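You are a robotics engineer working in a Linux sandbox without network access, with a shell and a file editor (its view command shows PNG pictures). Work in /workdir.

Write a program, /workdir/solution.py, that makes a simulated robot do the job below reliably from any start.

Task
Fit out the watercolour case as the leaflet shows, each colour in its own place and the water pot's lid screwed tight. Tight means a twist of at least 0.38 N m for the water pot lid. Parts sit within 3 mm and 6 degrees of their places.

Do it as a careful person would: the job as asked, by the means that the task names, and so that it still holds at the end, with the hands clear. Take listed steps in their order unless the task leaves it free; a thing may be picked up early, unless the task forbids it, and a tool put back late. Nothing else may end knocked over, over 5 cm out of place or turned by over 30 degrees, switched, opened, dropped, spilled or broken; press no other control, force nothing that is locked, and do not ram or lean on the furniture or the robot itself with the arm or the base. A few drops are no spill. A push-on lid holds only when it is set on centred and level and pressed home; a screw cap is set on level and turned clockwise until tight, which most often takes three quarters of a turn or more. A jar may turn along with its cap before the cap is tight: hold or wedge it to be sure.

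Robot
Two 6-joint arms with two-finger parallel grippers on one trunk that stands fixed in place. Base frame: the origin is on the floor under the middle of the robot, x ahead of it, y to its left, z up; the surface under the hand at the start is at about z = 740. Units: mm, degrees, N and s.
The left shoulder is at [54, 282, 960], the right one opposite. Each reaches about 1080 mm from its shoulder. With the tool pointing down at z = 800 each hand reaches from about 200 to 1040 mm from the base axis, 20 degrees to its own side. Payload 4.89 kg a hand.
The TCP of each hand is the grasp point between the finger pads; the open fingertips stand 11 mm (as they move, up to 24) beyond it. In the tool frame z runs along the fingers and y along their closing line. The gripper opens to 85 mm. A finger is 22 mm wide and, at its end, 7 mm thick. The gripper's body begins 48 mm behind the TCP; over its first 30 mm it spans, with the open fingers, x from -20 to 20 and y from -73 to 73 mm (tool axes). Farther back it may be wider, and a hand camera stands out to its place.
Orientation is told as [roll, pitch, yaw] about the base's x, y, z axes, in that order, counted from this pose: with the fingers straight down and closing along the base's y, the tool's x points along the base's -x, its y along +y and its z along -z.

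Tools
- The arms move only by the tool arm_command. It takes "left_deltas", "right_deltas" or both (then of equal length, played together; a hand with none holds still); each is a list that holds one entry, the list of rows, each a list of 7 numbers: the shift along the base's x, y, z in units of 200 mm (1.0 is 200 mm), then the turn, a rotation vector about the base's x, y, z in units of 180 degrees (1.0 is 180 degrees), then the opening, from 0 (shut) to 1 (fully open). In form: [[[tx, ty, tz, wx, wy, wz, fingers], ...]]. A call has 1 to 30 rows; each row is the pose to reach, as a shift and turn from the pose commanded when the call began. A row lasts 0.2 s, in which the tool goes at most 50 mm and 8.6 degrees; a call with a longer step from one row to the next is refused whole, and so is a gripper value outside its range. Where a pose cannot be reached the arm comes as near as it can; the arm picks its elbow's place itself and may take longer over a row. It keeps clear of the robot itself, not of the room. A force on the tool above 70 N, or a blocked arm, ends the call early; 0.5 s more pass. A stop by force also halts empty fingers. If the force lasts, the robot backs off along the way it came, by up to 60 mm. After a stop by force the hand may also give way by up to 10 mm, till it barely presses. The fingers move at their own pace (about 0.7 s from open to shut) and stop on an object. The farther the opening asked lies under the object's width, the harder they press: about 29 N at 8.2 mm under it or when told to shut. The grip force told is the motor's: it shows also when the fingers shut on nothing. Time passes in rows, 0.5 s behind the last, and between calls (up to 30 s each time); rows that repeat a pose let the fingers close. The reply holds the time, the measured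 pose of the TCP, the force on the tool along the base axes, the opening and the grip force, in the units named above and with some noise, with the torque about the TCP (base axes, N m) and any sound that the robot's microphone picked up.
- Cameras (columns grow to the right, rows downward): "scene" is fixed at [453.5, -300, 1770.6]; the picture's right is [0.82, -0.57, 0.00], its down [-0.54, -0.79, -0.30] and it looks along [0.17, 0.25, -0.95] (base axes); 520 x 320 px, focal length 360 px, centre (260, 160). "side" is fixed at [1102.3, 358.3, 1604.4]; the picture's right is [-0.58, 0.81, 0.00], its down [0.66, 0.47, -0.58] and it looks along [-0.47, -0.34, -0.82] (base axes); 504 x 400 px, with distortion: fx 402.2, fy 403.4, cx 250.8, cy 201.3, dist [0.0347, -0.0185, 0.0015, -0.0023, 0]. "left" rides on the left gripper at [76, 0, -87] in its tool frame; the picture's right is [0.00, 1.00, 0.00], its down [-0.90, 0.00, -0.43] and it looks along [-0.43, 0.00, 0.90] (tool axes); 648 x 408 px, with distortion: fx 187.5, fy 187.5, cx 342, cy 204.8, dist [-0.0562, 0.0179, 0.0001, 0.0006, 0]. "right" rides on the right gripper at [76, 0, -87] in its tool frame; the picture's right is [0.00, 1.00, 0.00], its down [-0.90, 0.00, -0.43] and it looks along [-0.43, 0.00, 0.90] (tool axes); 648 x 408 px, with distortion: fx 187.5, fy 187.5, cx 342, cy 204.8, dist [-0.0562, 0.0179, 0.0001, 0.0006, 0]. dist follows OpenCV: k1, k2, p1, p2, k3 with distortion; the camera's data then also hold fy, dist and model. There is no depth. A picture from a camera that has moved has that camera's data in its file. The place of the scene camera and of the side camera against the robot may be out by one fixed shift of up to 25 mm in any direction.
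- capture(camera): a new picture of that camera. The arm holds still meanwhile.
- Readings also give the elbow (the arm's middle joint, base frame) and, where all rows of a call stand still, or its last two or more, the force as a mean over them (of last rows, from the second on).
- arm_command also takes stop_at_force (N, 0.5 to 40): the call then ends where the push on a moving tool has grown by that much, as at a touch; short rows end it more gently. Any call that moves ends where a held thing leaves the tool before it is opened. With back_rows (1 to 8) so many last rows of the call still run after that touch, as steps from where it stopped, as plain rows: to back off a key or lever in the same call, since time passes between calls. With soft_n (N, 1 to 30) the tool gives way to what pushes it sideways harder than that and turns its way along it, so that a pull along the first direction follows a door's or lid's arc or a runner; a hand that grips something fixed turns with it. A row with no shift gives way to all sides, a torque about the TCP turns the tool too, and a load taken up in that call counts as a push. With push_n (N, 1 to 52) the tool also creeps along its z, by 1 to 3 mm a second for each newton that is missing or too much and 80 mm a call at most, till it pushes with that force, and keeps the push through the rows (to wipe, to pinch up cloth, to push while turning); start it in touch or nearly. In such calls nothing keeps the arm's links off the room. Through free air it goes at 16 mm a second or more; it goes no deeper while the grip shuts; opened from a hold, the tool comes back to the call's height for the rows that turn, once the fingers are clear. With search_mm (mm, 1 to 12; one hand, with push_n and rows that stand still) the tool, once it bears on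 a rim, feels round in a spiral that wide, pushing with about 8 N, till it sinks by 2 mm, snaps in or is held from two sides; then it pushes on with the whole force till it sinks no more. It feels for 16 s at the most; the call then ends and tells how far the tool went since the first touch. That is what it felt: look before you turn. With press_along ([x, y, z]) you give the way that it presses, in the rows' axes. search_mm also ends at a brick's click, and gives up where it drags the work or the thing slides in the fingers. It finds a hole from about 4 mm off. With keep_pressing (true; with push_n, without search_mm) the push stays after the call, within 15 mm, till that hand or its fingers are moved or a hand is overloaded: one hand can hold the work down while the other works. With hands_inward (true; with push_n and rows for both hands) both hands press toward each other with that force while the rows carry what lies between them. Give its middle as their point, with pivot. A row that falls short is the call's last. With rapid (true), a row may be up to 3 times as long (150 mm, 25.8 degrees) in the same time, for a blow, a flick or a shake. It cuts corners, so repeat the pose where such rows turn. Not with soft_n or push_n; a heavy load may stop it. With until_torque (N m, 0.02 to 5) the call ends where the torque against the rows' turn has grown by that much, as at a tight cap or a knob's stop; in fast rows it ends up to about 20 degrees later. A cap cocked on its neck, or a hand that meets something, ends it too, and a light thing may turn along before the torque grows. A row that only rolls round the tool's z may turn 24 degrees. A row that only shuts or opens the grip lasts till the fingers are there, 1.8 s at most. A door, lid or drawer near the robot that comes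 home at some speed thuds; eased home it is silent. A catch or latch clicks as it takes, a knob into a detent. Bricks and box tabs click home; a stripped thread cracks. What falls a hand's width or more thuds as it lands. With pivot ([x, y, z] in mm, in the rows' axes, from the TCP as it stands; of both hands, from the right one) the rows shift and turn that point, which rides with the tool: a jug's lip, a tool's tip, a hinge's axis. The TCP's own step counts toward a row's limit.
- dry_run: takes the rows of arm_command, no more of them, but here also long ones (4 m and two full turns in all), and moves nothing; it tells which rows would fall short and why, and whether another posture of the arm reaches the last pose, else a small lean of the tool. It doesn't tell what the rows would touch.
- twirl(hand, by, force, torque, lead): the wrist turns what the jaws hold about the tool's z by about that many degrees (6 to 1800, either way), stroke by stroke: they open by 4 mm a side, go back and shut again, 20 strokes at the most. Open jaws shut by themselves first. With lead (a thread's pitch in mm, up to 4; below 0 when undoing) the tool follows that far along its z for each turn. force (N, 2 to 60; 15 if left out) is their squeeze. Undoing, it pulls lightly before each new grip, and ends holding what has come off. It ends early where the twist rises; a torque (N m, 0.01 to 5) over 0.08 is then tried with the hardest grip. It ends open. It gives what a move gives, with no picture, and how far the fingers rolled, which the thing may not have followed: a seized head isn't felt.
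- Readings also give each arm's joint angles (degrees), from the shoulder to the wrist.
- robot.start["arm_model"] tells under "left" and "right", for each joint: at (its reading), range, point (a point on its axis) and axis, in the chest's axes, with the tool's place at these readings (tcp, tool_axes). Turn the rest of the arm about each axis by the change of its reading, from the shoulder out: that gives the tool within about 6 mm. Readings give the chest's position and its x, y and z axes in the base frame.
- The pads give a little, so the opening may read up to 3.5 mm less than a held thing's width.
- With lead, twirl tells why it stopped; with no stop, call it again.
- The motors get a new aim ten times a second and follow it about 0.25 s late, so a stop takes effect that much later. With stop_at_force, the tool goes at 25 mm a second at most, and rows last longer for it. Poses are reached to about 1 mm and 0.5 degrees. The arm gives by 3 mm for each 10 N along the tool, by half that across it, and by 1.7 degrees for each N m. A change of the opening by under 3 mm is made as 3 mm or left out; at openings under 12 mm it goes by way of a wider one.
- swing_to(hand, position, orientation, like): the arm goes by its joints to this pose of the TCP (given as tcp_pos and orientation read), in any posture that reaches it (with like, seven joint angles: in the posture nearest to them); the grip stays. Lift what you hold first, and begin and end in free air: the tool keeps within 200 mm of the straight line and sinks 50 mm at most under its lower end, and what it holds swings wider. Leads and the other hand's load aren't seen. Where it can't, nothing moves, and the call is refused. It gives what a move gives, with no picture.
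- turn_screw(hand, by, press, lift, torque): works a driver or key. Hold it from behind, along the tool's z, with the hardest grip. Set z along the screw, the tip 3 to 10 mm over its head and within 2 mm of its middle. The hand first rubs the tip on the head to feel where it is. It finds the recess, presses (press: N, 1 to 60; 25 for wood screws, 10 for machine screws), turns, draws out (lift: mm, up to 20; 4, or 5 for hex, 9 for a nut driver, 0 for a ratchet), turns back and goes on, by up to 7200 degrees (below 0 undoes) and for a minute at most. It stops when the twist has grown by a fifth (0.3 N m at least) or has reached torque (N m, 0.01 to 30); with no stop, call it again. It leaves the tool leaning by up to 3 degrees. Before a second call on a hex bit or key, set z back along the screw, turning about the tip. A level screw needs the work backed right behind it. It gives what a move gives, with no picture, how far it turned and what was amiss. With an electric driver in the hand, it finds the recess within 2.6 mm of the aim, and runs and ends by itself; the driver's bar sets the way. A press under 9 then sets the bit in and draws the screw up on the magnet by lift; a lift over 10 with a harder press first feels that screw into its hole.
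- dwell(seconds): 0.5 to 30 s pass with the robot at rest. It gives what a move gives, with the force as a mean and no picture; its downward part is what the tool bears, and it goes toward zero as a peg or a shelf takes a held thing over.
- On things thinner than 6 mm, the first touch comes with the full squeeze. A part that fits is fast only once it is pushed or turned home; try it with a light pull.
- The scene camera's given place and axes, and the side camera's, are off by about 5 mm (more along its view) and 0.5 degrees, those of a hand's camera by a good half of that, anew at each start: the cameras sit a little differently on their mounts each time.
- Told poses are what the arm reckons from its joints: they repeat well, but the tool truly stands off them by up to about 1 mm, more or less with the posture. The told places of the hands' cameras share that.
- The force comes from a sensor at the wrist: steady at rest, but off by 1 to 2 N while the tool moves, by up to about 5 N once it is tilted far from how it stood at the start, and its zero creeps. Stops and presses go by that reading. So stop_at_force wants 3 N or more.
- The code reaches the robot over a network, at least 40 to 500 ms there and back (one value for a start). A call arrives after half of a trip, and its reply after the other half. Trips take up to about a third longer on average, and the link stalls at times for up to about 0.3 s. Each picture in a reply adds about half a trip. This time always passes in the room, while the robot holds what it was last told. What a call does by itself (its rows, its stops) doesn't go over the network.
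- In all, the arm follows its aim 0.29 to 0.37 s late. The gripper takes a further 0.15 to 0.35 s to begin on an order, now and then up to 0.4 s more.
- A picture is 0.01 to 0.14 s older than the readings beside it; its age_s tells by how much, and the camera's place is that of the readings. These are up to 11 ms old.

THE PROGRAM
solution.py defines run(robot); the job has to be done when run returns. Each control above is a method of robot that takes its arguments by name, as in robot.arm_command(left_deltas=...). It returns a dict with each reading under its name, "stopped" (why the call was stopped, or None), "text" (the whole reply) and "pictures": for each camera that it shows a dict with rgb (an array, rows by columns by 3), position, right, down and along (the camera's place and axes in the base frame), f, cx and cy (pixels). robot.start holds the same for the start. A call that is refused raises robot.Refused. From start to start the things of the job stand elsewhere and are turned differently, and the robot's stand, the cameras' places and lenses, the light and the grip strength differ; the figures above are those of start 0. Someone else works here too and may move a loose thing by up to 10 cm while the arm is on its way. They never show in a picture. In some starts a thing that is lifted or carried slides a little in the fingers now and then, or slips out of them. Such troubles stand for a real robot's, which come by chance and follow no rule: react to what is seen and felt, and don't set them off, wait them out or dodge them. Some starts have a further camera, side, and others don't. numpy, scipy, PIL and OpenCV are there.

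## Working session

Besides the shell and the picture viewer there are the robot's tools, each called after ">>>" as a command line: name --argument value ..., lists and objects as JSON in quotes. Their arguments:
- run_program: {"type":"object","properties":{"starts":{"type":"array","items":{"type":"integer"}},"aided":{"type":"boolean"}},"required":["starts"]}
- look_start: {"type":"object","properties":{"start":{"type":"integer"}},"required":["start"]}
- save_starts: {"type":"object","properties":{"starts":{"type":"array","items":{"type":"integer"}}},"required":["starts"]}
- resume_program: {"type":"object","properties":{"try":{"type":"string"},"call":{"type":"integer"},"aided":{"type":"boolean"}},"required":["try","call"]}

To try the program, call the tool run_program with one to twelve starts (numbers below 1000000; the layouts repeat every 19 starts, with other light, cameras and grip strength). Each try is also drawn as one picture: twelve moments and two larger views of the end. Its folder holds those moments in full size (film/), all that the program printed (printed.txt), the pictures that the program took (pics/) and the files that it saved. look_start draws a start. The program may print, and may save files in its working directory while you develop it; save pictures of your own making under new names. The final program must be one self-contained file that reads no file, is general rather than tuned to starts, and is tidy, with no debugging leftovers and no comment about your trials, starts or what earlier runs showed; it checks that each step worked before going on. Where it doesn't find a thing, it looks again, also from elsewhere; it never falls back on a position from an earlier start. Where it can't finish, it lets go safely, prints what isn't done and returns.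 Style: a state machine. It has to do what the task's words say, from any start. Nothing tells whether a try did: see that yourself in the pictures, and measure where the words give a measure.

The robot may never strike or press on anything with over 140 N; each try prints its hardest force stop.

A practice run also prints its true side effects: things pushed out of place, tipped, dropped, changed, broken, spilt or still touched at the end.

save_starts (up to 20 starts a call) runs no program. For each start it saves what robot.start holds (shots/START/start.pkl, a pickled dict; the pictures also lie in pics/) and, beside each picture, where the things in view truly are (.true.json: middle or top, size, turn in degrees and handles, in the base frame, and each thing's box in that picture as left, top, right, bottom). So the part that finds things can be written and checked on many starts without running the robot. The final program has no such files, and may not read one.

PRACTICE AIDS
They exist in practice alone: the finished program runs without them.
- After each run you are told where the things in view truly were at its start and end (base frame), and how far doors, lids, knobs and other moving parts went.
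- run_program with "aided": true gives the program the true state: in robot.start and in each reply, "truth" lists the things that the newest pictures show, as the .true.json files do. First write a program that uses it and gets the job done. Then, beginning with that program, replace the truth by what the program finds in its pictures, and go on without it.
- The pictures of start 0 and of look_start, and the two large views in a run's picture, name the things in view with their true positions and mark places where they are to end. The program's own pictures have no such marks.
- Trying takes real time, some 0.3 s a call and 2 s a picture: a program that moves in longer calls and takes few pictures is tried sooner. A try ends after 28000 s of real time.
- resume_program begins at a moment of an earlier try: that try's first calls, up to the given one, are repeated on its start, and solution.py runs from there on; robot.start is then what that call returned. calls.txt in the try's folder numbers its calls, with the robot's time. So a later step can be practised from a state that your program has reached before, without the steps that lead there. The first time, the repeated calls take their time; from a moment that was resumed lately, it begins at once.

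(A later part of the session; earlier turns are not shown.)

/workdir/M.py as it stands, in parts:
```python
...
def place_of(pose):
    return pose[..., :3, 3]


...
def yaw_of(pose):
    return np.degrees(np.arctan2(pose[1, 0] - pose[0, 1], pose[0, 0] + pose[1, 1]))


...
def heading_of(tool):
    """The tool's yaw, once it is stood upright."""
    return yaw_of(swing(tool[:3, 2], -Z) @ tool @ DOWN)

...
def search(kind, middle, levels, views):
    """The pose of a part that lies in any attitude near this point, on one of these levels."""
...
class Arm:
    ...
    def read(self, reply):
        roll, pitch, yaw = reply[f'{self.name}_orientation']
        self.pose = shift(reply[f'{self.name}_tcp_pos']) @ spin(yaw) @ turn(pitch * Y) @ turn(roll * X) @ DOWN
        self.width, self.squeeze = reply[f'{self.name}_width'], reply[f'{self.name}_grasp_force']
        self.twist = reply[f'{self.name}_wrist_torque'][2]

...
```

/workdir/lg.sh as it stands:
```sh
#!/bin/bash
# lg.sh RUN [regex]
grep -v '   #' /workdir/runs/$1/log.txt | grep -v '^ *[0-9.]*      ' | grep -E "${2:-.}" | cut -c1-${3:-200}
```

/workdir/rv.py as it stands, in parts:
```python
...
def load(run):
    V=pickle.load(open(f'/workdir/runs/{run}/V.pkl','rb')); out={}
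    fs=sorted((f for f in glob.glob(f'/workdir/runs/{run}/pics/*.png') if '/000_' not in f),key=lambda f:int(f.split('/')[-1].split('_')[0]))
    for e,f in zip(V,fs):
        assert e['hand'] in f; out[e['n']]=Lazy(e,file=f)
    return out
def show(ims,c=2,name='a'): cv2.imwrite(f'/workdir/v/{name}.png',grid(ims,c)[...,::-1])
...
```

View /workdir/runs/013_start0/film.png

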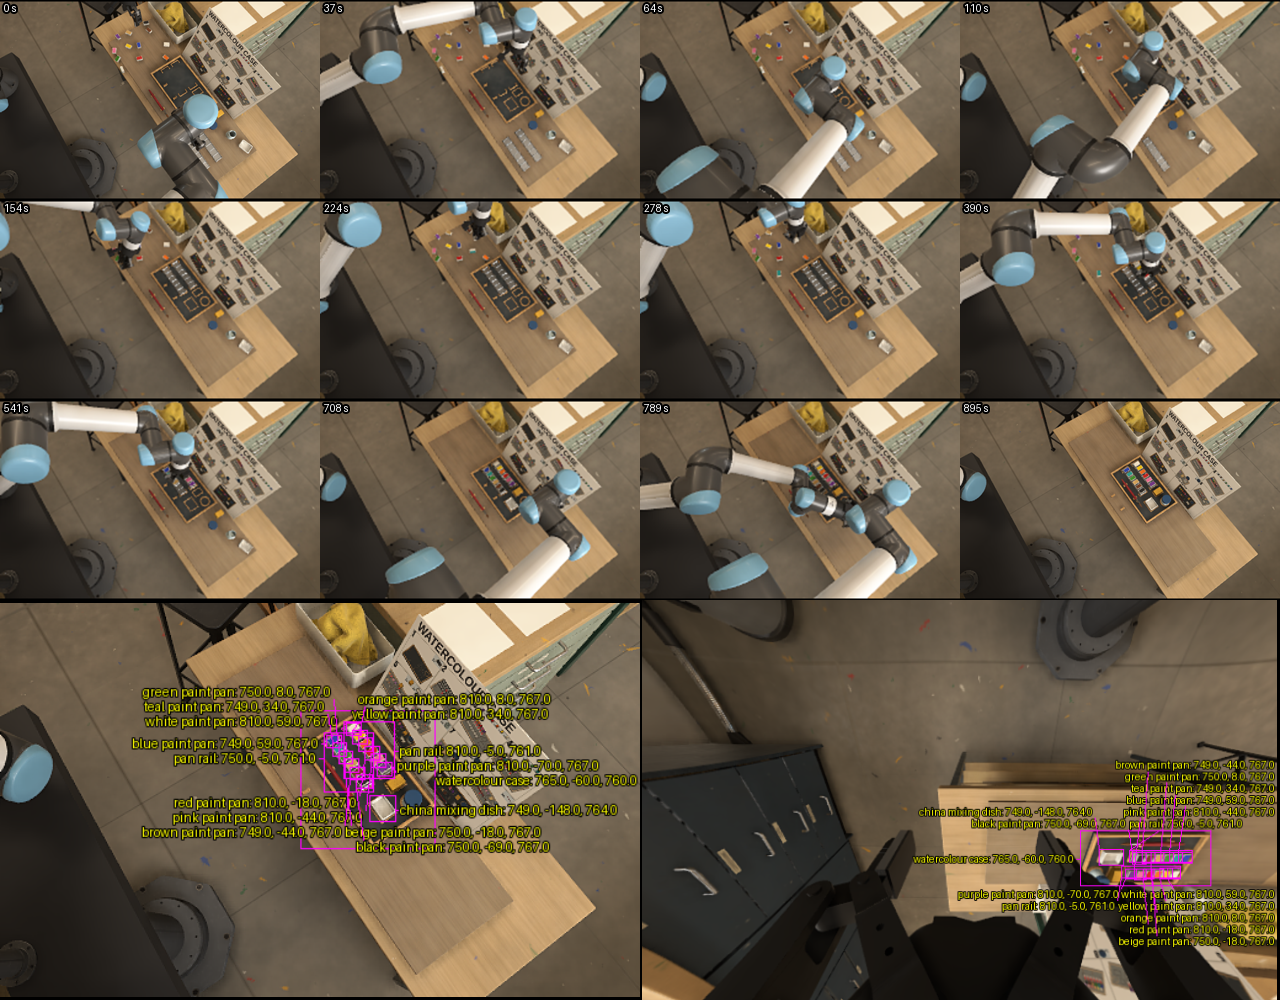

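```bash
cd /workdir; awk '/ start_lid /{f=1} f' runs/013_start0/log.txt | sed 's/; the commanded.*//' | cut -c1-190 | head -90
```

```text
 688.3 start_lid lid cpu21
 689.6    #431 r 2  o31 [811.2, -175.7, 841.7] [-0.1, 0.1, 109.9] F [0.7, 0.1, 0.0] T [0.02, 0.12, -0.02] w 40.7 25.2  
 693.3    #432 r 15 {'stop_at_force': 4} o31 [811.9, -175.3, 824.4] [-0.1, 0.1, 109.9] F [0.4, 0.4, 0.3] T [-0.02, 0.07, -0.01] w 40.7 25.5 stopped in row 15 (right hand): the force on the t
 693.3   height -0.1
 698.0    #433 r 20 {'push_n': 10} o31 [811.5, -174.9, 818.3] [0.2, -0.1, -40.2] F [-0.9, 0.5, 10.5] T [-0.07, 0.28, 0.01] w 40.7 24.7  
 700.4    #434 r 8 {'push_n': 10} o31 [811.3, -174.6, 817.8] [0.2, -0.2, -100.3] F [-1.3, 0.8, 8.6] T [0.04, 0.33, 0.0] w 40.7 25.3  
 701.3    #435 r 1  o31 [811.5, -174.7, 818.0] [0.1, -0.1, -100.3] F [-1.5, 1.1, 3.7] T [0.08, 0.29, -0.01] w 40.7 25.2  
 703.4    #436 r 7  o31 [811.7, -175.4, 876.6] [0.4, -0.2, -100.2] F [0.5, 0.7, -1.0] T [-0.08, 0.08, -0.02] w 40.7 24.9  
 703.4 clamp_pot shut water pot cpu21
 708.0    #437 r 19  o31 [808.4, -250.8, 886.5] [-0.3, 0.3, 47.3] F [0.7, 0.5, -0.7] T [-0.05, 0.11, -0.02] w 40.7 24.9  
 710.9    #438 r 11  o31 [806.8, -290.8, 891.5] [-0.2, 0.1, 124.8] F [0.7, 0.5, -1.0] T [-0.04, 0.12, -0.02] w 40.7 25.0  
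 715.5    #439 l 19  o56 [729.4, -214.1, 890.3] [-0.9, -65.0, -44.1] F [-0.1, 0.1, -0.6] T [-0.07, -0.14, 0.05] w 56.2 0.1  
 721.4    #440 l 26 {'stop_at_force': 6} o56 [793.6, -278.5, 848.1] [-0.9, -65.0, -44.1] F [0.7, -0.1, -0.6] T [-0.08, -0.1, -0.02] w 56.2 0.1  
 723.1    #441 l 2  o0 [793.7, -278.3, 847.9] [-0.9, -65.0, -44.1] F [0.9, 0.7, -0.9] T [-0.09, -0.14, 0.03] w 37.4 29.1  
 723.1 tighten shut water pot cpu21
 724.9    #442 r 2  o50 [806.5, -290.9, 891.2] [-0.1, 0.1, 124.8] F [0.7, 0.0, -0.9] T [0.03, 0.1, -0.01] w 50.0 0.0  
 726.8    #443 r 6  o50 [806.4, -290.9, 893.2] [0.0, 0.1, 160.1] F [0.6, 0.2, -0.5] T [-0.01, 0.1, -0.01] w 50.0 0.1  
 729.0    #444 r 2  o0 [806.3, -291.0, 893.3] [0.0, 0.1, 160.1] F [0.4, -0.1, -0.3] T [0.0, 0.11, -0.01] w 40.7 28.7  
 732.9    #445 r 16 {'until_torque': 0.15} o0 [806.7, -291.0, 893.4] [0.0, 0.3, 89.9] F [0.3, -0.6, -0.8] T [-0.09, 0.12, 0.03] w 40.7 28.8  
 734.4    #446 r 2  o50 [806.7, -291.0, 893.3] [0.0, 0.3, 89.9] F [0.7, 0.5, -0.9] T [-0.05, 0.12, -0.01] w 50.0 0.0  
 737.1    #447 r 10  o50 [806.1, -290.4, 893.4] [0.1, 0.3, 160.0] F [0.6, 0.6, -0.5] T [-0.05, 0.1, -0.02] w 50.0 0.2  
 738.7    #448 r 2  o0 [806.2, -290.6, 893.6] [0.2, 0.3, 160.0] F [-0.5, -1.1, -0.2] T [-0.07, 0.15, -0.02] w 40.7 29.2  
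 743.0    #449 r 16 {'until_torque': 0.15} o0 [806.4, -290.5, 893.1] [0.1, 0.4, 90.1] F [1.6, 0.8, -0.2] T [-0.06, 0.14, 0.0] w 40.7 28.5  
 744.5    #450 r 2  o50 [806.4, -290.6, 893.1] [-0.2, -0.1, 90.1] F [0.8, 0.3, -0.4] T [-0.02, 0.13, -0.02] w 50.0 0.1  
 747.3    #451 r 10  o50 [806.4, -290.6, 893.0] [-0.1, -0.1, 160.0] F [0.8, 0.6, -0.7] T [-0.07, 0.14, 0.0] w 50.0 0.0  
 749.5    #452 r 2  o0 [806.5, -290.8, 893.3] [0.0, -0.1, 160.0] F [-0.2, -0.6, -0.5] T [-0.09, 0.15, -0.01] w 40.7 28.4  
 753.4    #453 r 16 {'until_torque': 0.15} o0 [806.6, -290.7, 892.7] [0.2, 0.3, 89.9] F [1.1, 0.2, -0.7] T [-0.07, 0.15, 0.03] w 40.7 28.7  
 754.9    #454 r 2  o50 [806.6, -290.7, 893.6] [0.1, 0.1, 89.9] F [0.6, 0.7, -0.9] T [-0.07, 0.11, -0.02] w 50.4 0.0  
 757.7    #455 r 10  o50 [806.6, -290.7, 892.8] [0.2, 0.1, 159.7] F [0.9, 0.3, -0.6] T [0.0, 0.14, -0.01] w 50.4 0.1  
 759.8    #456 r 2  o0 [806.6, -290.9, 893.0] [0.0, 0.1, 160.2] F [-0.4, -0.8, -0.8] T [-0.13, 0.16, 0.0] w 40.7 28.3  
 764.0    #457 r 16 {'until_torque': 0.15} o0 [806.5, -290.7, 892.4] [0.1, 0.4, 90.1] F [0.8, 0.3, -0.8] T [-0.07, 0.26, 0.01] w 40.7 29.0  
 765.3    #458 r 2  o50 [806.5, -290.7, 892.5] [-0.2, 0.0, 90.1] F [0.7, 0.3, -0.9] T [-0.01, 0.11, -0.02] w 49.7 0.1  
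 768.0    #459 r 10  o50 [806.5, -290.7, 892.4] [-0.1, -0.1, 159.8] F [0.9, 0.1, -1.0] T [0.03, 0.16, -0.01] w 49.7 0.1  
 770.2    #460 r 2  o0 [806.6, -290.7, 892.5] [0.0, -0.1, 159.8] F [-0.1, -0.5, -0.7] T [-0.02, 0.13, -0.01] w 40.7 28.7  
 774.1    #461 r 16 {'until_torque': 0.15} o0 [806.6, -290.7, 892.3] [0.0, 0.3, 90.3] F [0.8, 0.0, -1.0] T [0.03, 0.1, 0.03] w 40.7 28.7  
 775.4    #462 r 2  o50 [806.6, -290.7, 892.2] [0.0, 0.3, 89.8] F [0.6, 0.1, -0.9] T [0.01, 0.1, -0.02] w 50.0 0.0  
 778.2    #463 r 10  o50 [806.7, -290.7, 892.4] [0.1, 0.3, 159.8] F [0.6, 0.6, -1.0] T [-0.06, 0.12, 0.0] w 50.0 0.1  
 780.3    #464 r 2  o0 [806.5, -290.8, 892.6] [0.1, 0.1, 159.8] F [0.3, -0.4, -0.9] T [0.02, 0.09, -0.01] w 40.7 28.2  
 784.3    #465 r 16 {'until_torque': 0.15} o0 [806.7, -290.6, 892.4] [-0.1, 0.3, 90.0] F [0.6, -0.3, -0.8] T [-0.16, 0.22, 0.02] w 40.7 28.7  
 785.8    #466 r 2  o50 [806.7, -290.6, 892.5] [-0.1, 0.2, 90.0] F [0.7, 0.5, -0.9] T [-0.03, 0.13, -0.02] w 50.0 0.1  
 788.5    #467 r 10  o50 [806.8, -290.6, 892.4] [0.0, 0.3, 159.8] F [0.5, 0.4, -1.0] T [-0.03, 0.09, -0.02] w 50.0 0.0  
 790.7    #468 r 2  o0 [806.7, -290.9, 892.6] [0.1, 0.2, 159.8] F [0.8, -0.1, -0.5] T [-0.05, 0.19, -0.02] w 40.7 28.8  
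 794.6    #469 r 16 {'until_torque': 0.15} o0 [806.6, -291.0, 892.2] [-0.1, 0.2, 90.2] F [0.6, -0.1, -0.9] T [-0.15, 0.24, 0.02] w 40.7 28.6  
 795.9    #470 r 2  o50 [806.6, -291.0, 892.2] [-0.1, 0.2, 89.7] F [0.6, 0.7, -0.8] T [-0.07, 0.1, -0.01] w 50.4 0.2  
 798.6    #471 r 10  o50 [807.0, -290.4, 892.1] [0.1, 0.2, 160.0] F [0.9, 0.3, -0.9] T [-0.03, 0.16, 0.0] w 50.4 0.0  
 801.0    #472 r 2  o0 [806.9, -290.8, 892.3] [0.1, 0.2, 160.0] F [0.6, -0.2, -0.3] T [-0.04, 0.16, 0.0] w 40.7 28.3  
 803.1    #473 r 16 {'until_torque': 0.15} o0 [806.8, -291.1, 892.2] [0.2, 0.4, 133.6] F [1.0, 0.3, -0.8] T [0.0, 0.12, -0.24] w 40.7 28.2 stopped in row 8 (right hand): the torque grew by t
 804.2    #474 r 2  o0 [806.7, -291.1, 892.1] [0.2, 0.4, 132.6] F [0.5, -0.4, -1.3] T [0.0, 0.14, 0.22] w 40.7 28.6  
 805.4    #475 r 2  o0 [806.8, -291.2, 892.1] [0.3, 0.4, 130.5] F [0.6, 0.0, -1.1] T [-0.07, 0.11, 0.26] w 40.7 28.4  
 806.5    #476 r 2  o0 [806.8, -291.4, 892.2] [0.3, 0.4, 128.9] F [0.7, 0.1, -0.9] T [-0.07, 0.06, 0.31] w 40.7 28.3  
 807.6    #477 r 2  o0 [806.9, -291.4, 892.1] [0.4, 0.5, 126.9] F [1.0, -0.3, -0.9] T [-0.02, 0.08, 0.34] w 40.7 28.5  
 808.8    #478 r 2  o0 [807.0, -291.7, 892.1] [0.3, 0.5, 124.8] F [1.1, -0.4, -0.9] T [-0.06, 0.12, 0.38] w 40.7 28.1  
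 809.9    #479 r 2  o0 [806.8, -291.4, 892.2] [0.4, 0.6, 123.1] F [2.2, -0.4, -0.8] T [-0.09, 0.09, 0.43] w 40.7 28.5  
 811.0    #480 r 2  o0 [806.9, -291.6, 892.1] [0.3, 0.7, 121.1] F [1.7, -0.4, -0.6] T [-0.07, 0.12, 0.45] w 40.7 28.2  
 812.1    #481 r 2  o0 [806.6, -291.5, 892.2] [0.0, 0.7, 118.8] F [2.3, -0.7, -0.6] T [-0.22, 0.22, 0.51] w 40.7 28.4  
 813.3    #482 r 2  o0 [806.5, -291.6, 892.1] [0.2, 0.8, 117.0] F [2.9, -1.2, -0.8] T [-0.15, 0.06, 0.53] w 40.7 28.4  
 814.4    #483 r 2  o0 [807.1, -291.5, 892.2] [0.2, 0.5, 115.1] F [0.8, -1.3, -0.8] T [-0.11, 0.09, 0.56] w 40.7 28.1  
 814.4 hand_back shut water pot cpu21
 816.0    #484 r 2  o50 [806.8, -291.3, 892.1] [0.2, 0.6, 114.1] F [0.6, 0.3, -0.4] T [-0.01, 0.11, -0.02] w 50.4 0.1  
 817.3    #485 r 3  o50 [806.8, -291.4, 892.3] [0.0, 0.1, 125.6] F [0.6, 0.0, -0.6] T [0.04, 0.11, -0.02] w 50.4 0.0  
 818.8    #486 r 2  o0 [807.0, -291.3, 892.5] [-0.1, 0.1, 125.6] F [0.8, 0.3, -0.4] T [0.02, 0.13, -0.03] w 40.7 28.9  
 820.3    #487 l 2  o56 [793.6, -278.1, 847.9] [-0.6, -64.9, -44.7] F [0.0, -0.2, -0.9] T [-0.09, -0.16, 0.05] w 55.4 0.2  
 823.1    #488 l 10  o56 [729.9, -214.1, 890.2] [-0.6, -65.0, -44.7] F [0.0, -0.6, -1.1] T [-0.08, -0.16, 0.09] w 55.4 0.0  
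 827.6    #489 l 19  o56 [479.8, 519.9, 1050.7] [-0.2, 0.0, -0.2] F [-0.3, -0.9, 0.1] T [0.14, -0.08, -0.03] w 55.4 0.0  
 827.6 bring shut water pot cpu21
 832.2    #490 r 19  o0 [810.4, -174.8, 844.7] [-0.1, 0.1, 0.6] F [0.5, 0.8, -0.3] T [-0.1, 0.1, -0.01] w 40.7 28.8  
 832.2    #491 pic right
 832.2   held [ 0.1 -0.1  0. ] [-0.  0. -0.]  unslid  case (765.8 -60.3 749.1|t0.0 y-0.1)
 832.2 seat shut water pot cpu21
 833.5    #492 r 2  o0 [810.7, -174.9, 837.7] [-0.1, 0.1, 0.7] F [0.4, 0.4, -0.5] T [-0.04, 0.08, 0.0] w 40.7 28.7  
 836.6    #493 r 14 {'stop_at_force': 4} o0 [811.6, -174.3, 822.4] [-0.2, -0.1, 0.7] F [0.7, 0.2, 0.4] T [-0.03, -0.02, 0.0] w 40.7 28.9 stopped in row 13 (right hand): the force on the tool
 836.6   height 2.9
 854.1    #494 r 3 {'push_n': 8, 'search_mm': 4} o0 [813.5, -176.1, 820.0] [1.1, 0.5, 2.8] F [-4.5, 10.3, 6.4] T [0.45, 0.27, 0.08] w 40.7 28.3  
 855.0    #495 r 1  o0 [813.8, -176.4, 820.1] [1.2, 0.6, 2.7] F [-4.7, 10.3, 2.6] T [0.51, 0.27, 0.02] w 40.7 29.2  
 857.0    #496 r 2  o48 [813.7, -176.2, 820.2] [1.2, 0.6, 2.7] F [0.4, 0.7, -0.6] T [-0.08, 0.06, 0.0] w 47.5 0.0  
 858.9    #497 r 6  o48 [815.6, -180.7, 863.5] [0.2, 0.1, 2.2] F [0.8, 0.3, -0.8] T [-0.02, 0.14, -0.02] w 47.5 0.1  
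 858.9 check shut water pot cpu21
 858.9    #498 pic right
 858.9 look brush cpu21
 862.7    #499 r 13  o24 [697.0, -49.8, 858.3] [-0.4, -0.1, 90.4] F [0.8, 0.6, -0.8] T [-0.06, 0.12, -0.01] w 23.8 0.0  
 862.7    #500 pic right
 864.5    #501 r 5  o24 [621.3, -49.9, 828.7] [-0.4, -0.1, 90.3] F [0.8, 0.5, -0.4] T [-0.05, 0.13, 0.0] w 23.8 0.2  
 864.5    #502 pic right
 864.5   seen (622.0 -36.8 762.8|t0.0 y-90.2) 0.92  plan right True (622.0 -48.8 783.1|t0.0 h89.8) > (701.8 -39.9 788.4|t0.0 h89.9) w10/24
 864.5 take brush cpu21
 865.8    #503 r 2  o24 [622.1, -49.2, 817.9] [-0.4, -0.1, 89.8] F [0.5, 0.7, -0.4] T [-0.06, 0.08, 0.0] w 23.8 0.0  
 868.9    #504 r 12 {'stop_at_force': 6} o24 [621.9, -49.3, 782.8] [-0.4, -0.1, 89.8] F [0.5, 0.8, -0.6] T [-0.08, 0.09, -0.01] w 23.8 0.1  
 870.7    #505 r 2  o0 [621.9, -49.3, 782.8] [-0.4, -0.1, 89.8] F [0.4, 0.3, -0.4] T [-0.03, 0.08, -0.01] w 10.8 28.9  
 870.7    #506 pic right
 872.7    #507 r 6  o0 [621.8, -49.2, 823.6] [-0.4, -0.1, 89.8] F [0.6, 0.5, -1.5] T [-0.04, 0.09, -0.02] w 10.8 28.9  
```

```bash
cd /workdir && awk '/ look lid /{f=1} f' runs/013_start2/log.txt | grep -v '^ *[0-9.]*      '| sed 's/; the commanded.*//' | cut -c1-190 | head -50; for s in 4 5; do awk '/ start_lid /{f=1} f' runs/013_start$s/log.txt | sed 's/; the commanded.*//' | cut -c1-150 | head -8; done
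```

```text
 633.6 look lid cpu19
 635.3    #372 r 3  o55 [721.1, -172.4, 849.3] [0.1, -0.1, -4.3] F [0.7, 0.6, -0.6] T [-0.09, 0.11, 0.01] w 54.3 0.2  
 635.3    #373 pic right
 637.3    #374 r 5  o55 [715.5, -247.0, 820.3] [0.0, -0.1, -4.2] F [0.7, -0.1, -0.5] T [0.01, 0.1, 0.0] w 54.3 0.0  
 637.3    #375 pic right
 637.3   seen (714.1 -247.1 756.2|t0.0 y54.9) 0.60  plan right True (714.1 -247.1 775.0|t0.0 h-5.1) > (760.8 -126.1 825.0|t0.0 h109.8) w41/55
 637.3 take lid cpu19
 638.8    #376 r 2  o55 [714.2, -247.2, 810.3] [0.0, -0.1, -5.1] F [0.8, -0.2, 0.0] T [0.0, 0.1, 0.01] w 54.3 0.1  
 642.0    #377 r 12 {'stop_at_force': 6} o55 [714.3, -247.1, 775.0] [0.0, -0.1, -5.1] F [0.5, 0.2, -0.8] T [-0.01, 0.05, 0.02] w 54.3 0.1  
 643.8    #378 r 2  o31 [714.3, -247.1, 775.2] [0.0, -0.1, -5.1] F [0.5, -0.5, 0.4] T [0.06, 0.05, 0.02] w 40.7 41.3  
 643.8    #379 pic right
 646.0    #380 r 6  o31 [714.0, -247.0, 814.8] [0.0, -0.1, -5.1] F [0.8, 0.5, -1.1] T [-0.09, 0.1, -0.01] w 40.7 40.9  
 646.0 bring lid cpu19
 650.4    #381 r 18  o31 [761.3, -126.2, 850.5] [-0.2, 0.1, 109.8] F [0.7, -0.4, -1.4] T [0.03, 0.07, -0.02] w 40.7 41.1  
 650.4    #382 pic right
 650.4   held [0. 0. 0.] [0. 0. 0.]  unslid  case (716.0 -12.3 749.7|t0.0 y-0.3)
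 650.4 start_lid lid cpu19
 651.9    #383 r 2  o31 [761.2, -126.3, 843.0] [-0.1, 0.1, 109.8] F [0.6, -0.1, -0.9] T [0.0, 0.07, 0.0] w 40.7 40.6  
 655.2    #384 r 15 {'stop_at_force': 4} o31 [761.3, -126.6, 826.2] [-0.1, 0.1, 109.8] F [-0.1, -0.2, 1.0] T [0.03, 0.07, 0.01] w 40.7 40.8 stopped in row 14 (right hand): the force on the t
 655.2   height 1.2
 660.0    #385 r 20 {'push_n': 10} o31 [762.2, -124.9, 833.4] [0.8, -0.3, -40.1] F [-0.3, 3.3, 11.9] T [0.26, -0.06, 0.04] w 40.7 41.1  
 662.5    #386 r 8 {'push_n': 10} o31 [763.5, -126.8, 833.5] [1.1, 0.2, -100.3] F [2.7, 0.0, 10.2] T [-0.1, -0.24, 0.0] w 40.7 40.7  
 663.5    #387 r 1  o31 [762.7, -127.0, 834.0] [0.8, 0.1, -100.5] F [2.5, -0.1, 6.4] T [-0.06, -0.04, -0.01] w 40.7 40.8  
 666.0    #388 r 2  o55 [762.7, -127.1, 834.4] [0.9, 0.1, -100.5] F [1.2, 0.1, -0.7] T [-0.01, 0.16, -0.01] w 54.8 0.1  
 670.6    #389 r 19  o55 [759.7, -126.4, 825.4] [-1.1, -0.7, 47.8] F [0.5, 0.2, -0.4] T [-0.03, 0.04, 0.01] w 54.8 0.0  
 673.2    #390 r 9  o55 [759.6, -126.7, 823.4] [-0.8, -0.1, 109.8] F [0.4, 0.2, -0.6] T [-0.04, 0.05, 0.0] w 54.8 0.1  
 674.8    #391 r 2  o31 [759.6, -126.7, 823.5] [-0.8, -0.1, 109.8] F [0.6, 0.5, -0.7] T [-0.08, 0.08, 0.0] w 42.5 43.9  
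 679.8    #392 r 20 {'push_n': 10} o31 [761.8, -125.2, 824.9] [0.1, -0.7, -40.2] F [3.9, 3.9, 10.7] T [0.04, -0.18, 0.04] w 42.5 43.2  
 682.3    #393 r 8 {'push_n': 10} o31 [761.7, -127.0, 824.8] [0.2, -0.2, -99.8] F [5.2, 0.2, 9.2] T [-0.18, 0.01, 0.04] w 42.5 43.5  
 683.3    #394 r 1  o31 [761.1, -127.2, 825.0] [-0.1, -0.2, -99.9] F [4.1, -0.6, 4.1] T [-0.11, 0.1, 0.03] w 42.5 44.1  
 685.3    #395 r 2  o55 [761.0, -127.2, 825.2] [-0.1, -0.2, -99.9] F [1.2, 0.3, -1.0] T [-0.04, 0.17, 0.0] w 54.8 0.1  
 689.9    #396 r 19  o55 [758.6, -126.3, 822.0] [-0.9, 0.0, 47.2] F [0.9, -0.4, -1.0] T [0.05, 0.1, -0.01] w 54.8 0.1  
 692.5    #397 r 9  o55 [758.6, -126.4, 822.4] [-0.8, 0.0, 109.2] F [0.6, -0.5, -0.8] T [0.04, 0.09, -0.01] w 54.8 0.0  
 694.1    #398 r 2  o31 [758.5, -126.3, 822.5] [-0.7, 0.0, 109.6] F [0.5, 0.1, -0.1] T [-0.04, 0.11, -0.02] w 30.8 0.2  
 699.1    #399 r 20 {'push_n': 10} o31 [758.9, -125.5, 816.2] [-0.6, -0.1, -40.5] F [0.0, 1.3, 5.0] T [0.08, 0.06, 0.01] w 31.9 1.1  
 702.8    #400 r 8 {'push_n': 10} o31 [757.4, -125.9, 807.6] [-0.8, 0.1, -100.3] F [-7.4, 1.6, 8.6] T [0.06, 0.29, 0.04] w 26.8 11.8  
 704.5    #401 r 1  o31 [758.4, -125.7, 807.8] [-0.7, 0.3, -100.5] F [-0.2, 0.1, 2.2] T [0.09, 0.16, 0.0] w 33.7 0.1  
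 706.7    #402 r 7  o31 [758.1, -126.3, 866.7] [-0.7, 0.2, -100.5] F [0.0, 0.1, -0.9] T [-0.03, -0.02, -0.02] w 31.2 0.1  
 706.7 clamp_pot shut water pot cpu20
 711.4    #403 r 19  o31 [756.0, -199.5, 876.0] [0.2, -0.1, 48.7] F [0.9, 0.4, -0.7] T [-0.07, 0.13, 0.01] w 31.2 0.0  
 714.6    #404 r 12  o31 [754.4, -242.4, 880.9] [0.0, -0.3, 134.9] F [0.8, -0.2, -0.4] T [0.02, 0.12, 0.0] w 31.2 0.0  
 719.0    #405 l 18  o56 [666.0, -180.4, 891.0] [-0.1, -65.0, -35.1] F [-0.7, -1.2, -2.9] T [-0.06, -0.28, 0.17] w 56.1 0.0  
 725.0    #406 l 26 {'stop_at_force': 6} o56 [740.4, -232.9, 848.7] [-0.1, -65.0, -35.1] F [-0.3, -1.5, -3.0] T [-0.06, -0.28, 0.17] w 55.7 0.0  
 727.1    #407 l 2  o0 [740.3, -232.8, 848.6] [-0.1, -65.0, -35.1] F [-0.3, -1.2, -2.6] T [-0.06, -0.24, 0.15] w 0.0 32.6  
 727.1   SETBACK the pot does not hang on its lid
 727.1 recover shut water pot cpu20
 729.0    #408 r 2  o0 [754.5, -242.3, 881.0] [0.0, -0.3, 134.9] F [0.5, -0.3, -0.4] T [-0.02, 0.04, 0.01] w 0.0 34.1  
 730.8    #409 l 2  o56 [740.4, -232.8, 848.6] [-0.1, -65.1, -35.1] F [-0.4, -1.4, -3.0] T [-0.06, -0.29, 0.2] w 56.1 0.1  
 733.6    #410 l 10  o56 [666.6, -180.3, 891.4] [-0.1, -65.1, -35.1] F [0.0, -1.5, -2.9] T [-0.03, -0.26, 0.15] w 56.1 0.1  
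 738.0    #411 l 18  o56 [479.9, 519.3, 1049.5] [0.1, 0.3, 0.2] F [0.0, -1.9, -0.1] T [0.27, -0.02, -0.05] w 56.1 0.0  
 703.5 start_lid lid cpu21
 704.8    #431 r 2  o31 [860.5, -125.3, 843.2] [0.2, 0.1, 110.0] F [-0.4, 0.0, -0.2] T [0.01, -0.05, 0.02] w 40.9 36.1  
 708.4    #432 r 15 {'stop_at_force': 4} o31 [860.8, -125.0, 824.3] [0.0, 0.1, 110.0] F [-0.3, -0.1, 3.5] T [0.04, -0.09, 0.03] w 40.9 35.4  
 708.4   height -1.1
 713.1    #433 r 20 {'push_n': 10} o31 [860.7, -123.6, 818.0] [0.0, 0.0, -40.0] F [-2.5, 1.8, 9.1] T [-0.05, 0.08, 0.07] w 40.9 35.8  
 715.3    #434 r 8 {'push_n': 10} o31 [861.1, -123.3, 817.6] [-0.1, 0.3, -99.8] F [-2.0, 1.3, 10.5] T [0.07, 0.16, 0.04] w 40.9 35.9  
 716.2    #435 r 1  o31 [860.8, -123.4, 817.8] [0.1, 0.4, -99.9] F [0.1, 1.9, 5.7] T [0.11, 0.06, 0.04] w 40.9 36.0  
 718.3    #436 r 7  o31 [860.5, -125.3, 875.1] [0.0, 0.1, -99.8] F [-0.1, 0.1, -1.0] T [-0.01, -0.01, 0.02] w 40.9 36.2  
 754.2 start_lid lid cpu22
 755.5    #460 r 2  o31 [759.8, -125.1, 843.6] [0.2, -0.1, 109.8] F [0.2, 0.1, 0.3] T [-0.03, 0.04, 0.0] w 40.6 35.3  
 759.4    #461 r 15 {'stop_at_force': 4} o31 [760.1, -124.5, 824.3] [0.2, -0.1, 109.8] F [0.2, -0.5, 1.7] T [0.08, 0.02, 0.01] w 40.6 35.4 stopped in 
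 759.4   height -0.9
 764.1    #462 r 20 {'push_n': 10} o31 [759.5, -124.4, 818.3] [-0.1, -0.2, -40.2] F [-0.4, 0.9, 9.6] T [-0.06, 0.19, 0.03] w 40.6 34.9  
 766.3    #463 r 8 {'push_n': 10} o31 [759.7, -124.2, 817.8] [-0.4, 0.2, -100.1] F [-1.5, 3.2, 9.6] T [0.11, 0.21, 0.03] w 40.6 34.6  
 767.2    #464 r 1  o31 [759.8, -124.0, 818.0] [-0.5, 0.0, -100.1] F [-1.3, 1.8, 4.5] T [0.14, 0.18, 0.01] w 40.6 35.5  
 769.3    #465 r 7  o31 [759.9, -125.3, 876.9] [-0.1, -0.2, -100.0] F [0.1, -0.3, -0.3] T [0.03, 0.02, 0.01] w 40.6 35.0  
```

```bash
cd /workdir && export OMP_NUM_THREADS=1 && cat > s17.py <<'E'
from rv import *
import sys
for r in sys.argv[1:]:
    V=load(r); print(r,open(f'runs/{r}/log.txt').read().split('mounts')[1].split('\n')[0])
    E=list(V.values()); G={}
    for a,b in zip(E,E[1:]):
        if a['state']=='bring':
            t=[t for t in a['truth'] if 'case' in t['name']][0]
            G.setdefault((a['hand'],int(round(heading_of(a['tool'])/30)*30)),[]).append([*(place_of(b['case'])-t['centre']+[0,0,11]),yaw_of(b['case'])-t['yaw']-90])
    for k,g in sorted(G.items()): print('  ',k,len(g),np.mean(g,0),np.std(g,0))
E
python s17.py 013_start{0,2,4,5}; python - <<'E'
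from rv import *
V=load('013_start2'); ims=[V[n]['view'].rgb for n in (379,382)]+[V[n]['view'].rgb for n in V if n>411][:4]
show(ims)
E
```

```text
013_start0  [array([-1.3, -0.3,  5.1]), array([ 1.5, -0.5, -5.1])]
   ('left', -90) 12 [ 0.65 -0.17  0.13  0.31] [0.3  0.36 0.   0.08]
   ('right', -90) 1 [ 0.74 -0.32  0.13 -0.05] [0. 0. 0. 0.]
   ('right', 0) 3 [ 0.87 -0.2   0.13 -0.08] [0.12 0.06 0.   0.02]
   ('right', 90) 3 [ 0.47 -0.08  0.13 -0.03] [0.17 0.18 0.   0.06]
   ('right', 120) 1 [ 0.92 -0.88  0.13 -0.14] [0. 0. 0. 0.]
013_start2  [array([-0.4,  2.1, -4.5]), array([ 0. , -0.3,  0.1])]
   ('left', -90) 6 [ 0.13 -0.67  0.65 -0.07] [0.29 0.25 0.   0.13]
   ('left', 90) 6 [ 0.16 -0.72  0.65 -0.04] [0.21 0.22 0.   0.11]
   ('right', -90) 2 [-0.14 -1.31  0.66 -0.07] [0.31 0.01 0.   0.14]
   ('right', 0) 2 [ 0.21 -1.85  0.65 -0.17] [0.05 0.07 0.   0.02]
   ('right', 90) 1 [ 0.85 -2.33  0.65 -0.3 ] [0. 0. 0. 0.]
   ('right', 120) 1 [ 0.97 -2.33  0.65 -0.31] [0. 0. 0. 0.]
013_start4  [array([-1.9,  0.3, -0.5]), array([-0.3,  2.5,  0.9])]
   ('left', -90) 7 [-0.13 -0.53  1.03  0.18] [0.28 0.25 0.   0.11]
   ('left', 90) 5 [-0.15 -0.33  1.03  0.27] [0.12 0.27 0.   0.12]
   ('right', 0) 3 [-0.79 -0.25  1.03  0.08] [0.17 0.19 0.   0.04]
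   ('right', 90) 5 [-0.92 -0.13  1.03  0.1 ] [0.18 0.12 0.   0.1 ]
   ('right', 120) 1 [-0.87 -0.69  1.03  0.02] [0. 0. 0. 0.]
013_start5  [array([-2.5, -2.4,  0.1]), array([-1.3, -2.3, -1.3])]
   ('left', -90) 5 [-0.2   0.16  0.81 -0.16] [0.23 0.46 0.   0.12]
   ('left', 90) 7 [-0.14  0.22  0.81 -0.11] [0.15 0.32 0.   0.07]
   ('right', -90) 2 [ 1.28 -0.96  0.81 -0.07] [0.23 0.01 0.   0.02]
   ('right', 0) 3 [ 0.67 -1.53  0.81  0.13] [0.1  0.22 0.   0.01]
   ('right', 90) 2 [ 0.35 -1.28  0.81  0.09] [0.13 0.11 0.   0.09]
   ('right', 120) 1 [ 0.62 -1.76  0.81  0.13] [0. 0. 0. 0.]
```

View /workdir/v/a.png

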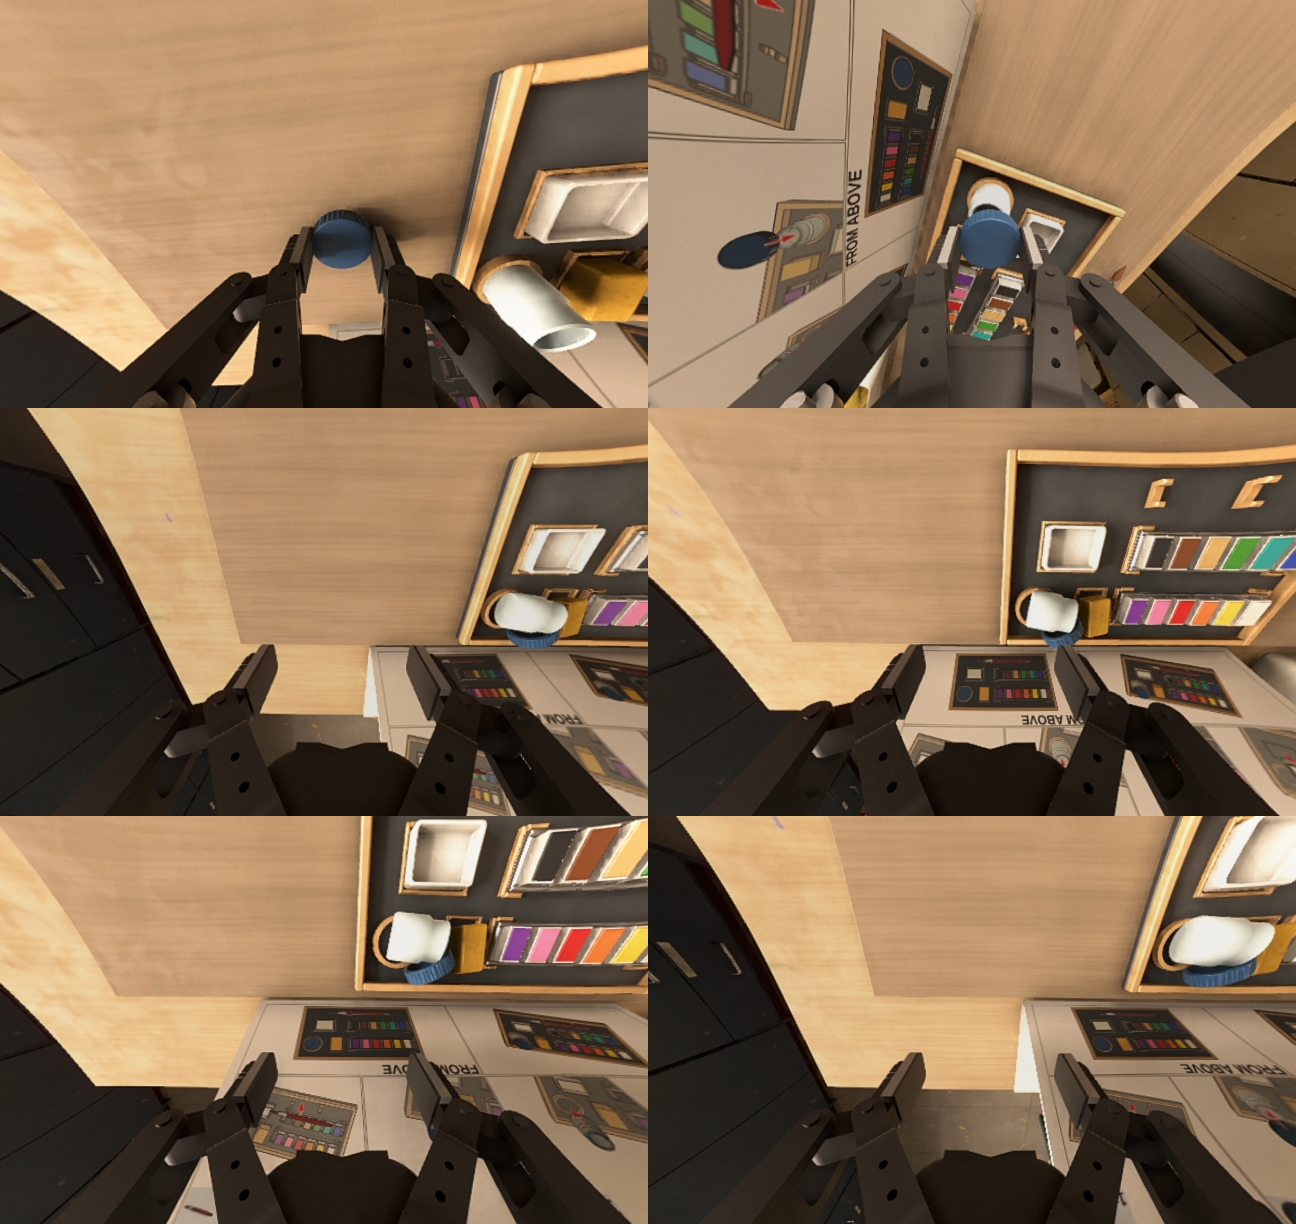

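```bash
cd /workdir && for s in 0 2 4 5; do echo "== $s"; ./lg.sh 013_start$s 'held|height' 300 | python -c "
import sys,re
o=''
for l in sys.stdin:
    if 'held' in l:
        m=re.search(r'held (\[.*?\]) (\[.*?\]) (?:TRUE (\w+).*? e(\[.*?\]) t(\d+))?',l); u=l.split('unslid')[1].split('case')[0].split()
        o+='\n%s %s t%s u%s%s'%(l.split()[0],m[3] or '-',m[5] or '',','.join(u),' SLID'+m[1]+m[2] if max(abs(float(x)) for x in m[1][1:-1].split())>1 else '')
    else: o+=' h'+l.split()[-1]
print(o.replace('\n',' | '))
"; done; ./lg.sh 013_start4 'sponge|dish|SETB|seen' | tail -22; ./lg.sh 013_start5 'SETB|black' | head
```

```text
== 0
 | 103.0 pan t0 u-0.1,-1.4,-0. h0.1 | 128.5 pan t0 u0.4,-0.6,0.1 h-0.2 h-1.1 h-2.2 h-0.0 h-1.1 | 282.5 white t1 u-0.1,0.5,1.1 h0.5 | 307.1 yellow t1 u-0.5,0.1,-0.2 h-0.8 h-0.3 | 355.8 orange t1 u-0.7,0.9,-0.2 h2.5 | 385.5 red t1 u0.1,0.1,-0.9 h1.7 | 409.9 pink t0 u-0.,0.9,0.2 h1.2 | 435.8 purple t2 u0.1,1.,-0.7 h-0.4 | 460.5 blue t1 u-0.3,0.4,-0. h-0.4 | 484.7 teal t0 u0.,-0.1,0.1 h0.1 | 508.6 green t5 u-0.3,0.3,-1.4 h-0.1 | 533.0 beige t1 u-0.9,0.8,-0.7 h1.3 | 558.8 brown t0 u0.3,0.9,0.8 h1.9 | 583.9 black t1 u-0.3,0.6,-0.4 h1.5 | 611.9 - t u h1.6 | 638.3 china t0 u-0.4,-0.9,-0. h-0.2 | 664.2 - t u h0.1 | 688.3 - t u h-0.1 | 832.2 - t u h2.9 | 874.8 - t u h0.3
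== 2
 | 108.9 pan t1 u-0.5,-2.2,0.4 h-0.2 | 134.8 pan t1 u-0.3,-2.8,0.4 h1.5 h-2.0 | 199.3 white t11 u0.,-1.5,-2.4 h-0.2 | 222.9 yellow t0 u0.2,-2.4,0.3 h0.6 | 250.0 orange t0 u0.1,0.3,0.8 h4.0 | 284.6 red t1 u-0.4,0.2,0.9 h0.0 | 309.9 pink t1 u0.,-0.1,1.1 h0.3 | 336.3 purple t0 u0.1,-0.3,0.8 h0.9 | 362.1 blue t1 u0.8,-0.5,2. h0.5 | 386.6 teal t1 u0.3,-0.7,1.4 SLID[-1.8 -0.1  2.9][-0.  12.1 -0. ] h-0.3 | 420.9 green t2 u0.1,-0.1,-1.2 h-1.0 h0.6 | 472.8 beige t1 u0.4,-1.7,1.3 h0.3 | 497.4 brown t0 u-0.,-1.4,0.5 h-0.6 | 521.6 black t1 u0.3,-2.1,0.3 h-0.0 | 550.7 - t u h5.4 | 584.0 china t1 u-0.6,-0.1,0.9 h4.5 | 619.3 - t u h7.1 | 650.4 - t u h1.2
== 4
 | 100.8 pan t0 u-0.1,-1.6,1. h0.2 | 125.4 pan t0 u-0.6,-0.8,3.7 h2.1 h-0.1 | 194.7 white t1 u0.4,-1.4,1.6 h0.1 | 219.6 yellow t1 u0.8,2.3,1.3 h4.1 | 248.1 orange t0 u0.5,-0.1,1.5 h0.3 | 270.7 red t1 u-0.5,0.4,1.7 h0.3 | 295.9 pink t0 u0.4,1.1,1. h4.1 | 326.4 purple t1 u0.2,0.1,1.9 h3.7 | 359.7 blue t0 u-0.6,-1.3,2.1 h1.8 | 382.0 teal t1 u-0.2,-0.4,1.7 h0.2 | 405.3 green t1 u-0.,-0.3,1.6 h0.4 | 429.2 beige t0 u0.3,-1.8,0.9 h0.0 | 454.2 brown t1 u-0.5,1.2,1.1 h3.8 | 498.0 black t1 u0.5,1.2,1.3 h4.5 h-0.6 h3.0 | 603.3 - t u h0.5 | 627.3 china t0 u-0.1,-0.4,1.6 SLID[ 3.7  0.1 -0.1][ 0.  -6.7  0. ] h3.5 | 654.8 china t0 u-0.7,-0.9,0.8 h-0.3 | 680.5 - t u h1.6 | 703.5 - t u h-1.1 | 842.2 - t u SLID[ 1.  -0.6  2.8][-0.1 -5.2 -0. ] h-0.7 | 865.5 - t u h0.5
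== 5
 | 118.4 pan t0 u0.9,-2.3,0.8 h2.3 | 148.7 pan t1 u0.4,-1.2,0.6 h0.9 h-2.4 h0.3 h-2.1 h-0.4 | 314.8 white t179 u-0.,1.,0.5 h0.1 h0.2 | 363.4 yellow t2 u-0.,-0.6,0.7 h2.3 | 405.1 orange t1 u0.4,-0.,1.7 h0.4 | 428.7 red t0 u0.6,-0.3,0.8 h-0.4 | 453.1 pink t1 u0.5,-0.3,1.5 h0.1 | 477.0 purple t0 u0.4,-1.3,0.7 h0.4 | 499.5 blue t1 u0.2,-0.8,1.5 h-0.2 | 521.9 teal t4 u0.5,0.3,-1.7 h-1.2 | 548.2 green t4 u0.,0.7,-1.1 h0.8 | 573.7 beige t0 u0.6,0.9,1.2 h-0.1 | 598.7 brown t1 u-0.2,0.6,0.9 h2.1 | 642.2 black t1 u0.6,-0.2,1. h0.4 | 669.2 - t u h3.8 | 700.7 china t0 u1.,-0.8,0.6 h-0.3 | 726.2 - t u h3.9 | 754.2 - t u h-0.9 | 891.8 - t u SLID[-1.  -0.2  4.2][-0.  -2.6 -0. ] h-2.9 | 915.4 - t u h0.6
 600.4 bring sponge cpu19
 603.3 seat sponge cpu19
 611.4 check sponge cpu19
 611.4 look dish cpu19
 615.6   seen (889.8 -422.7 757.5|t0.0 y8.9) 0.60 TRUE china mixing dish e[-1.2 -0.7  1.5] t0 y9.0 plan right True (889.8 -422.7 778.5|t0.0 h8.9) > (797.5 -98.2 786.5|t0.0 h90.0) w40/54
 615.6 take dish cpu20
 623.4 bring dish cpu20
 627.3   held [ 3.7  0.1 -0.1] [ 0.  -6.7  0. ] TRUE china mixing dish e[-0.3 -4.2  1.7] t0 y90.0 unslid -0.1 -0.4  1.6 case (814.2 -10.2 750.0|t0.0 y0.1)
 627.3   SETBACK it slid too far in the fingers
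 627.3 recover dish cpu20
 628.4 bring dish cpu20
 632.4 lay dish cpu20
 639.3 look dish cpu20
 642.8   seen (682.8 -220.8 757.5|t0.0 y0.0) 0.64 TRUE china mixing dish e[-1.2 -0.8  1.5] t0 y0.0 plan right True (682.8 -220.8 778.5|t0.0 h0.0) > (797.2 -98.4 786.5|t0.0 h90.1) w40/54
 642.8 take dish cpu20
 650.8 bring dish cpu20
 654.8   held [0.2 0.1 0. ] [0. 0. 0.] TRUE china mixing dish e[-0.8 -1.1  0.7] t0 y90.0 unslid -0.7 -0.9  0.8 case (814.3 -10.3 750.0|t0.0 y-0.1)
 654.8 seat dish cpu20
 662.8 check dish cpu20
 668.1   seen (819.9 -461.4 765.5|t16.0 y-8.4) 0.91  plan right True (819.9 -465.7 780.6|t16.0 h81.6) > (860.2 -124.5 794.6|t0.0 h-0.1) w39/53
 691.6   seen (813.6 -245.3 756.5|t0.0 y-8.1) 0.57  plan right True (813.6 -245.3 775.4|t0.0 h6.9) > (860.4 -124.5 825.4|t0.0 h110.1) w41/55
 855.6   seen (670.4 13.1 763.7|t0.0 y-90.1) 0.90  plan right True (670.4 1.1 784.0|t0.0 h89.9) > (750.0 9.8 789.3|t0.0 h90.1) w10/24
  91.5   SETBACK it is not where it was seen
 185.6 look black pan cpu15
 190.2   seen (626.1 443.5 750.3|t90.0 y46.6) 0.67 TRUE black paint pan e[ 0.1 -0.5  1.3] t90 y-133.0 plan left False (620.7 437.8 771.9|t20.0 h46.6) > (673.8 199.4 774.4|t50.0 h-0.2) w30/39
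 190.2 take black pan cpu15
 196.6   SETBACK the fingers met something
 196.6 recover black pan cpu15
 196.6 look black pan cpu15
 200.2   seen (625.2 443.2 750.3|t90.0 y48.6) 0.61 TRUE black paint pan e[-0.8 -0.8  1.3] t90 y-133.0 plan left False (620.0 437.3 771.9|t20.0 h48.6) > (673.8 199.4 774.4|t50.0 h-0.2) w30/39
 200.2 take black pan cpu15
 206.5   SETBACK the fingers met something
```

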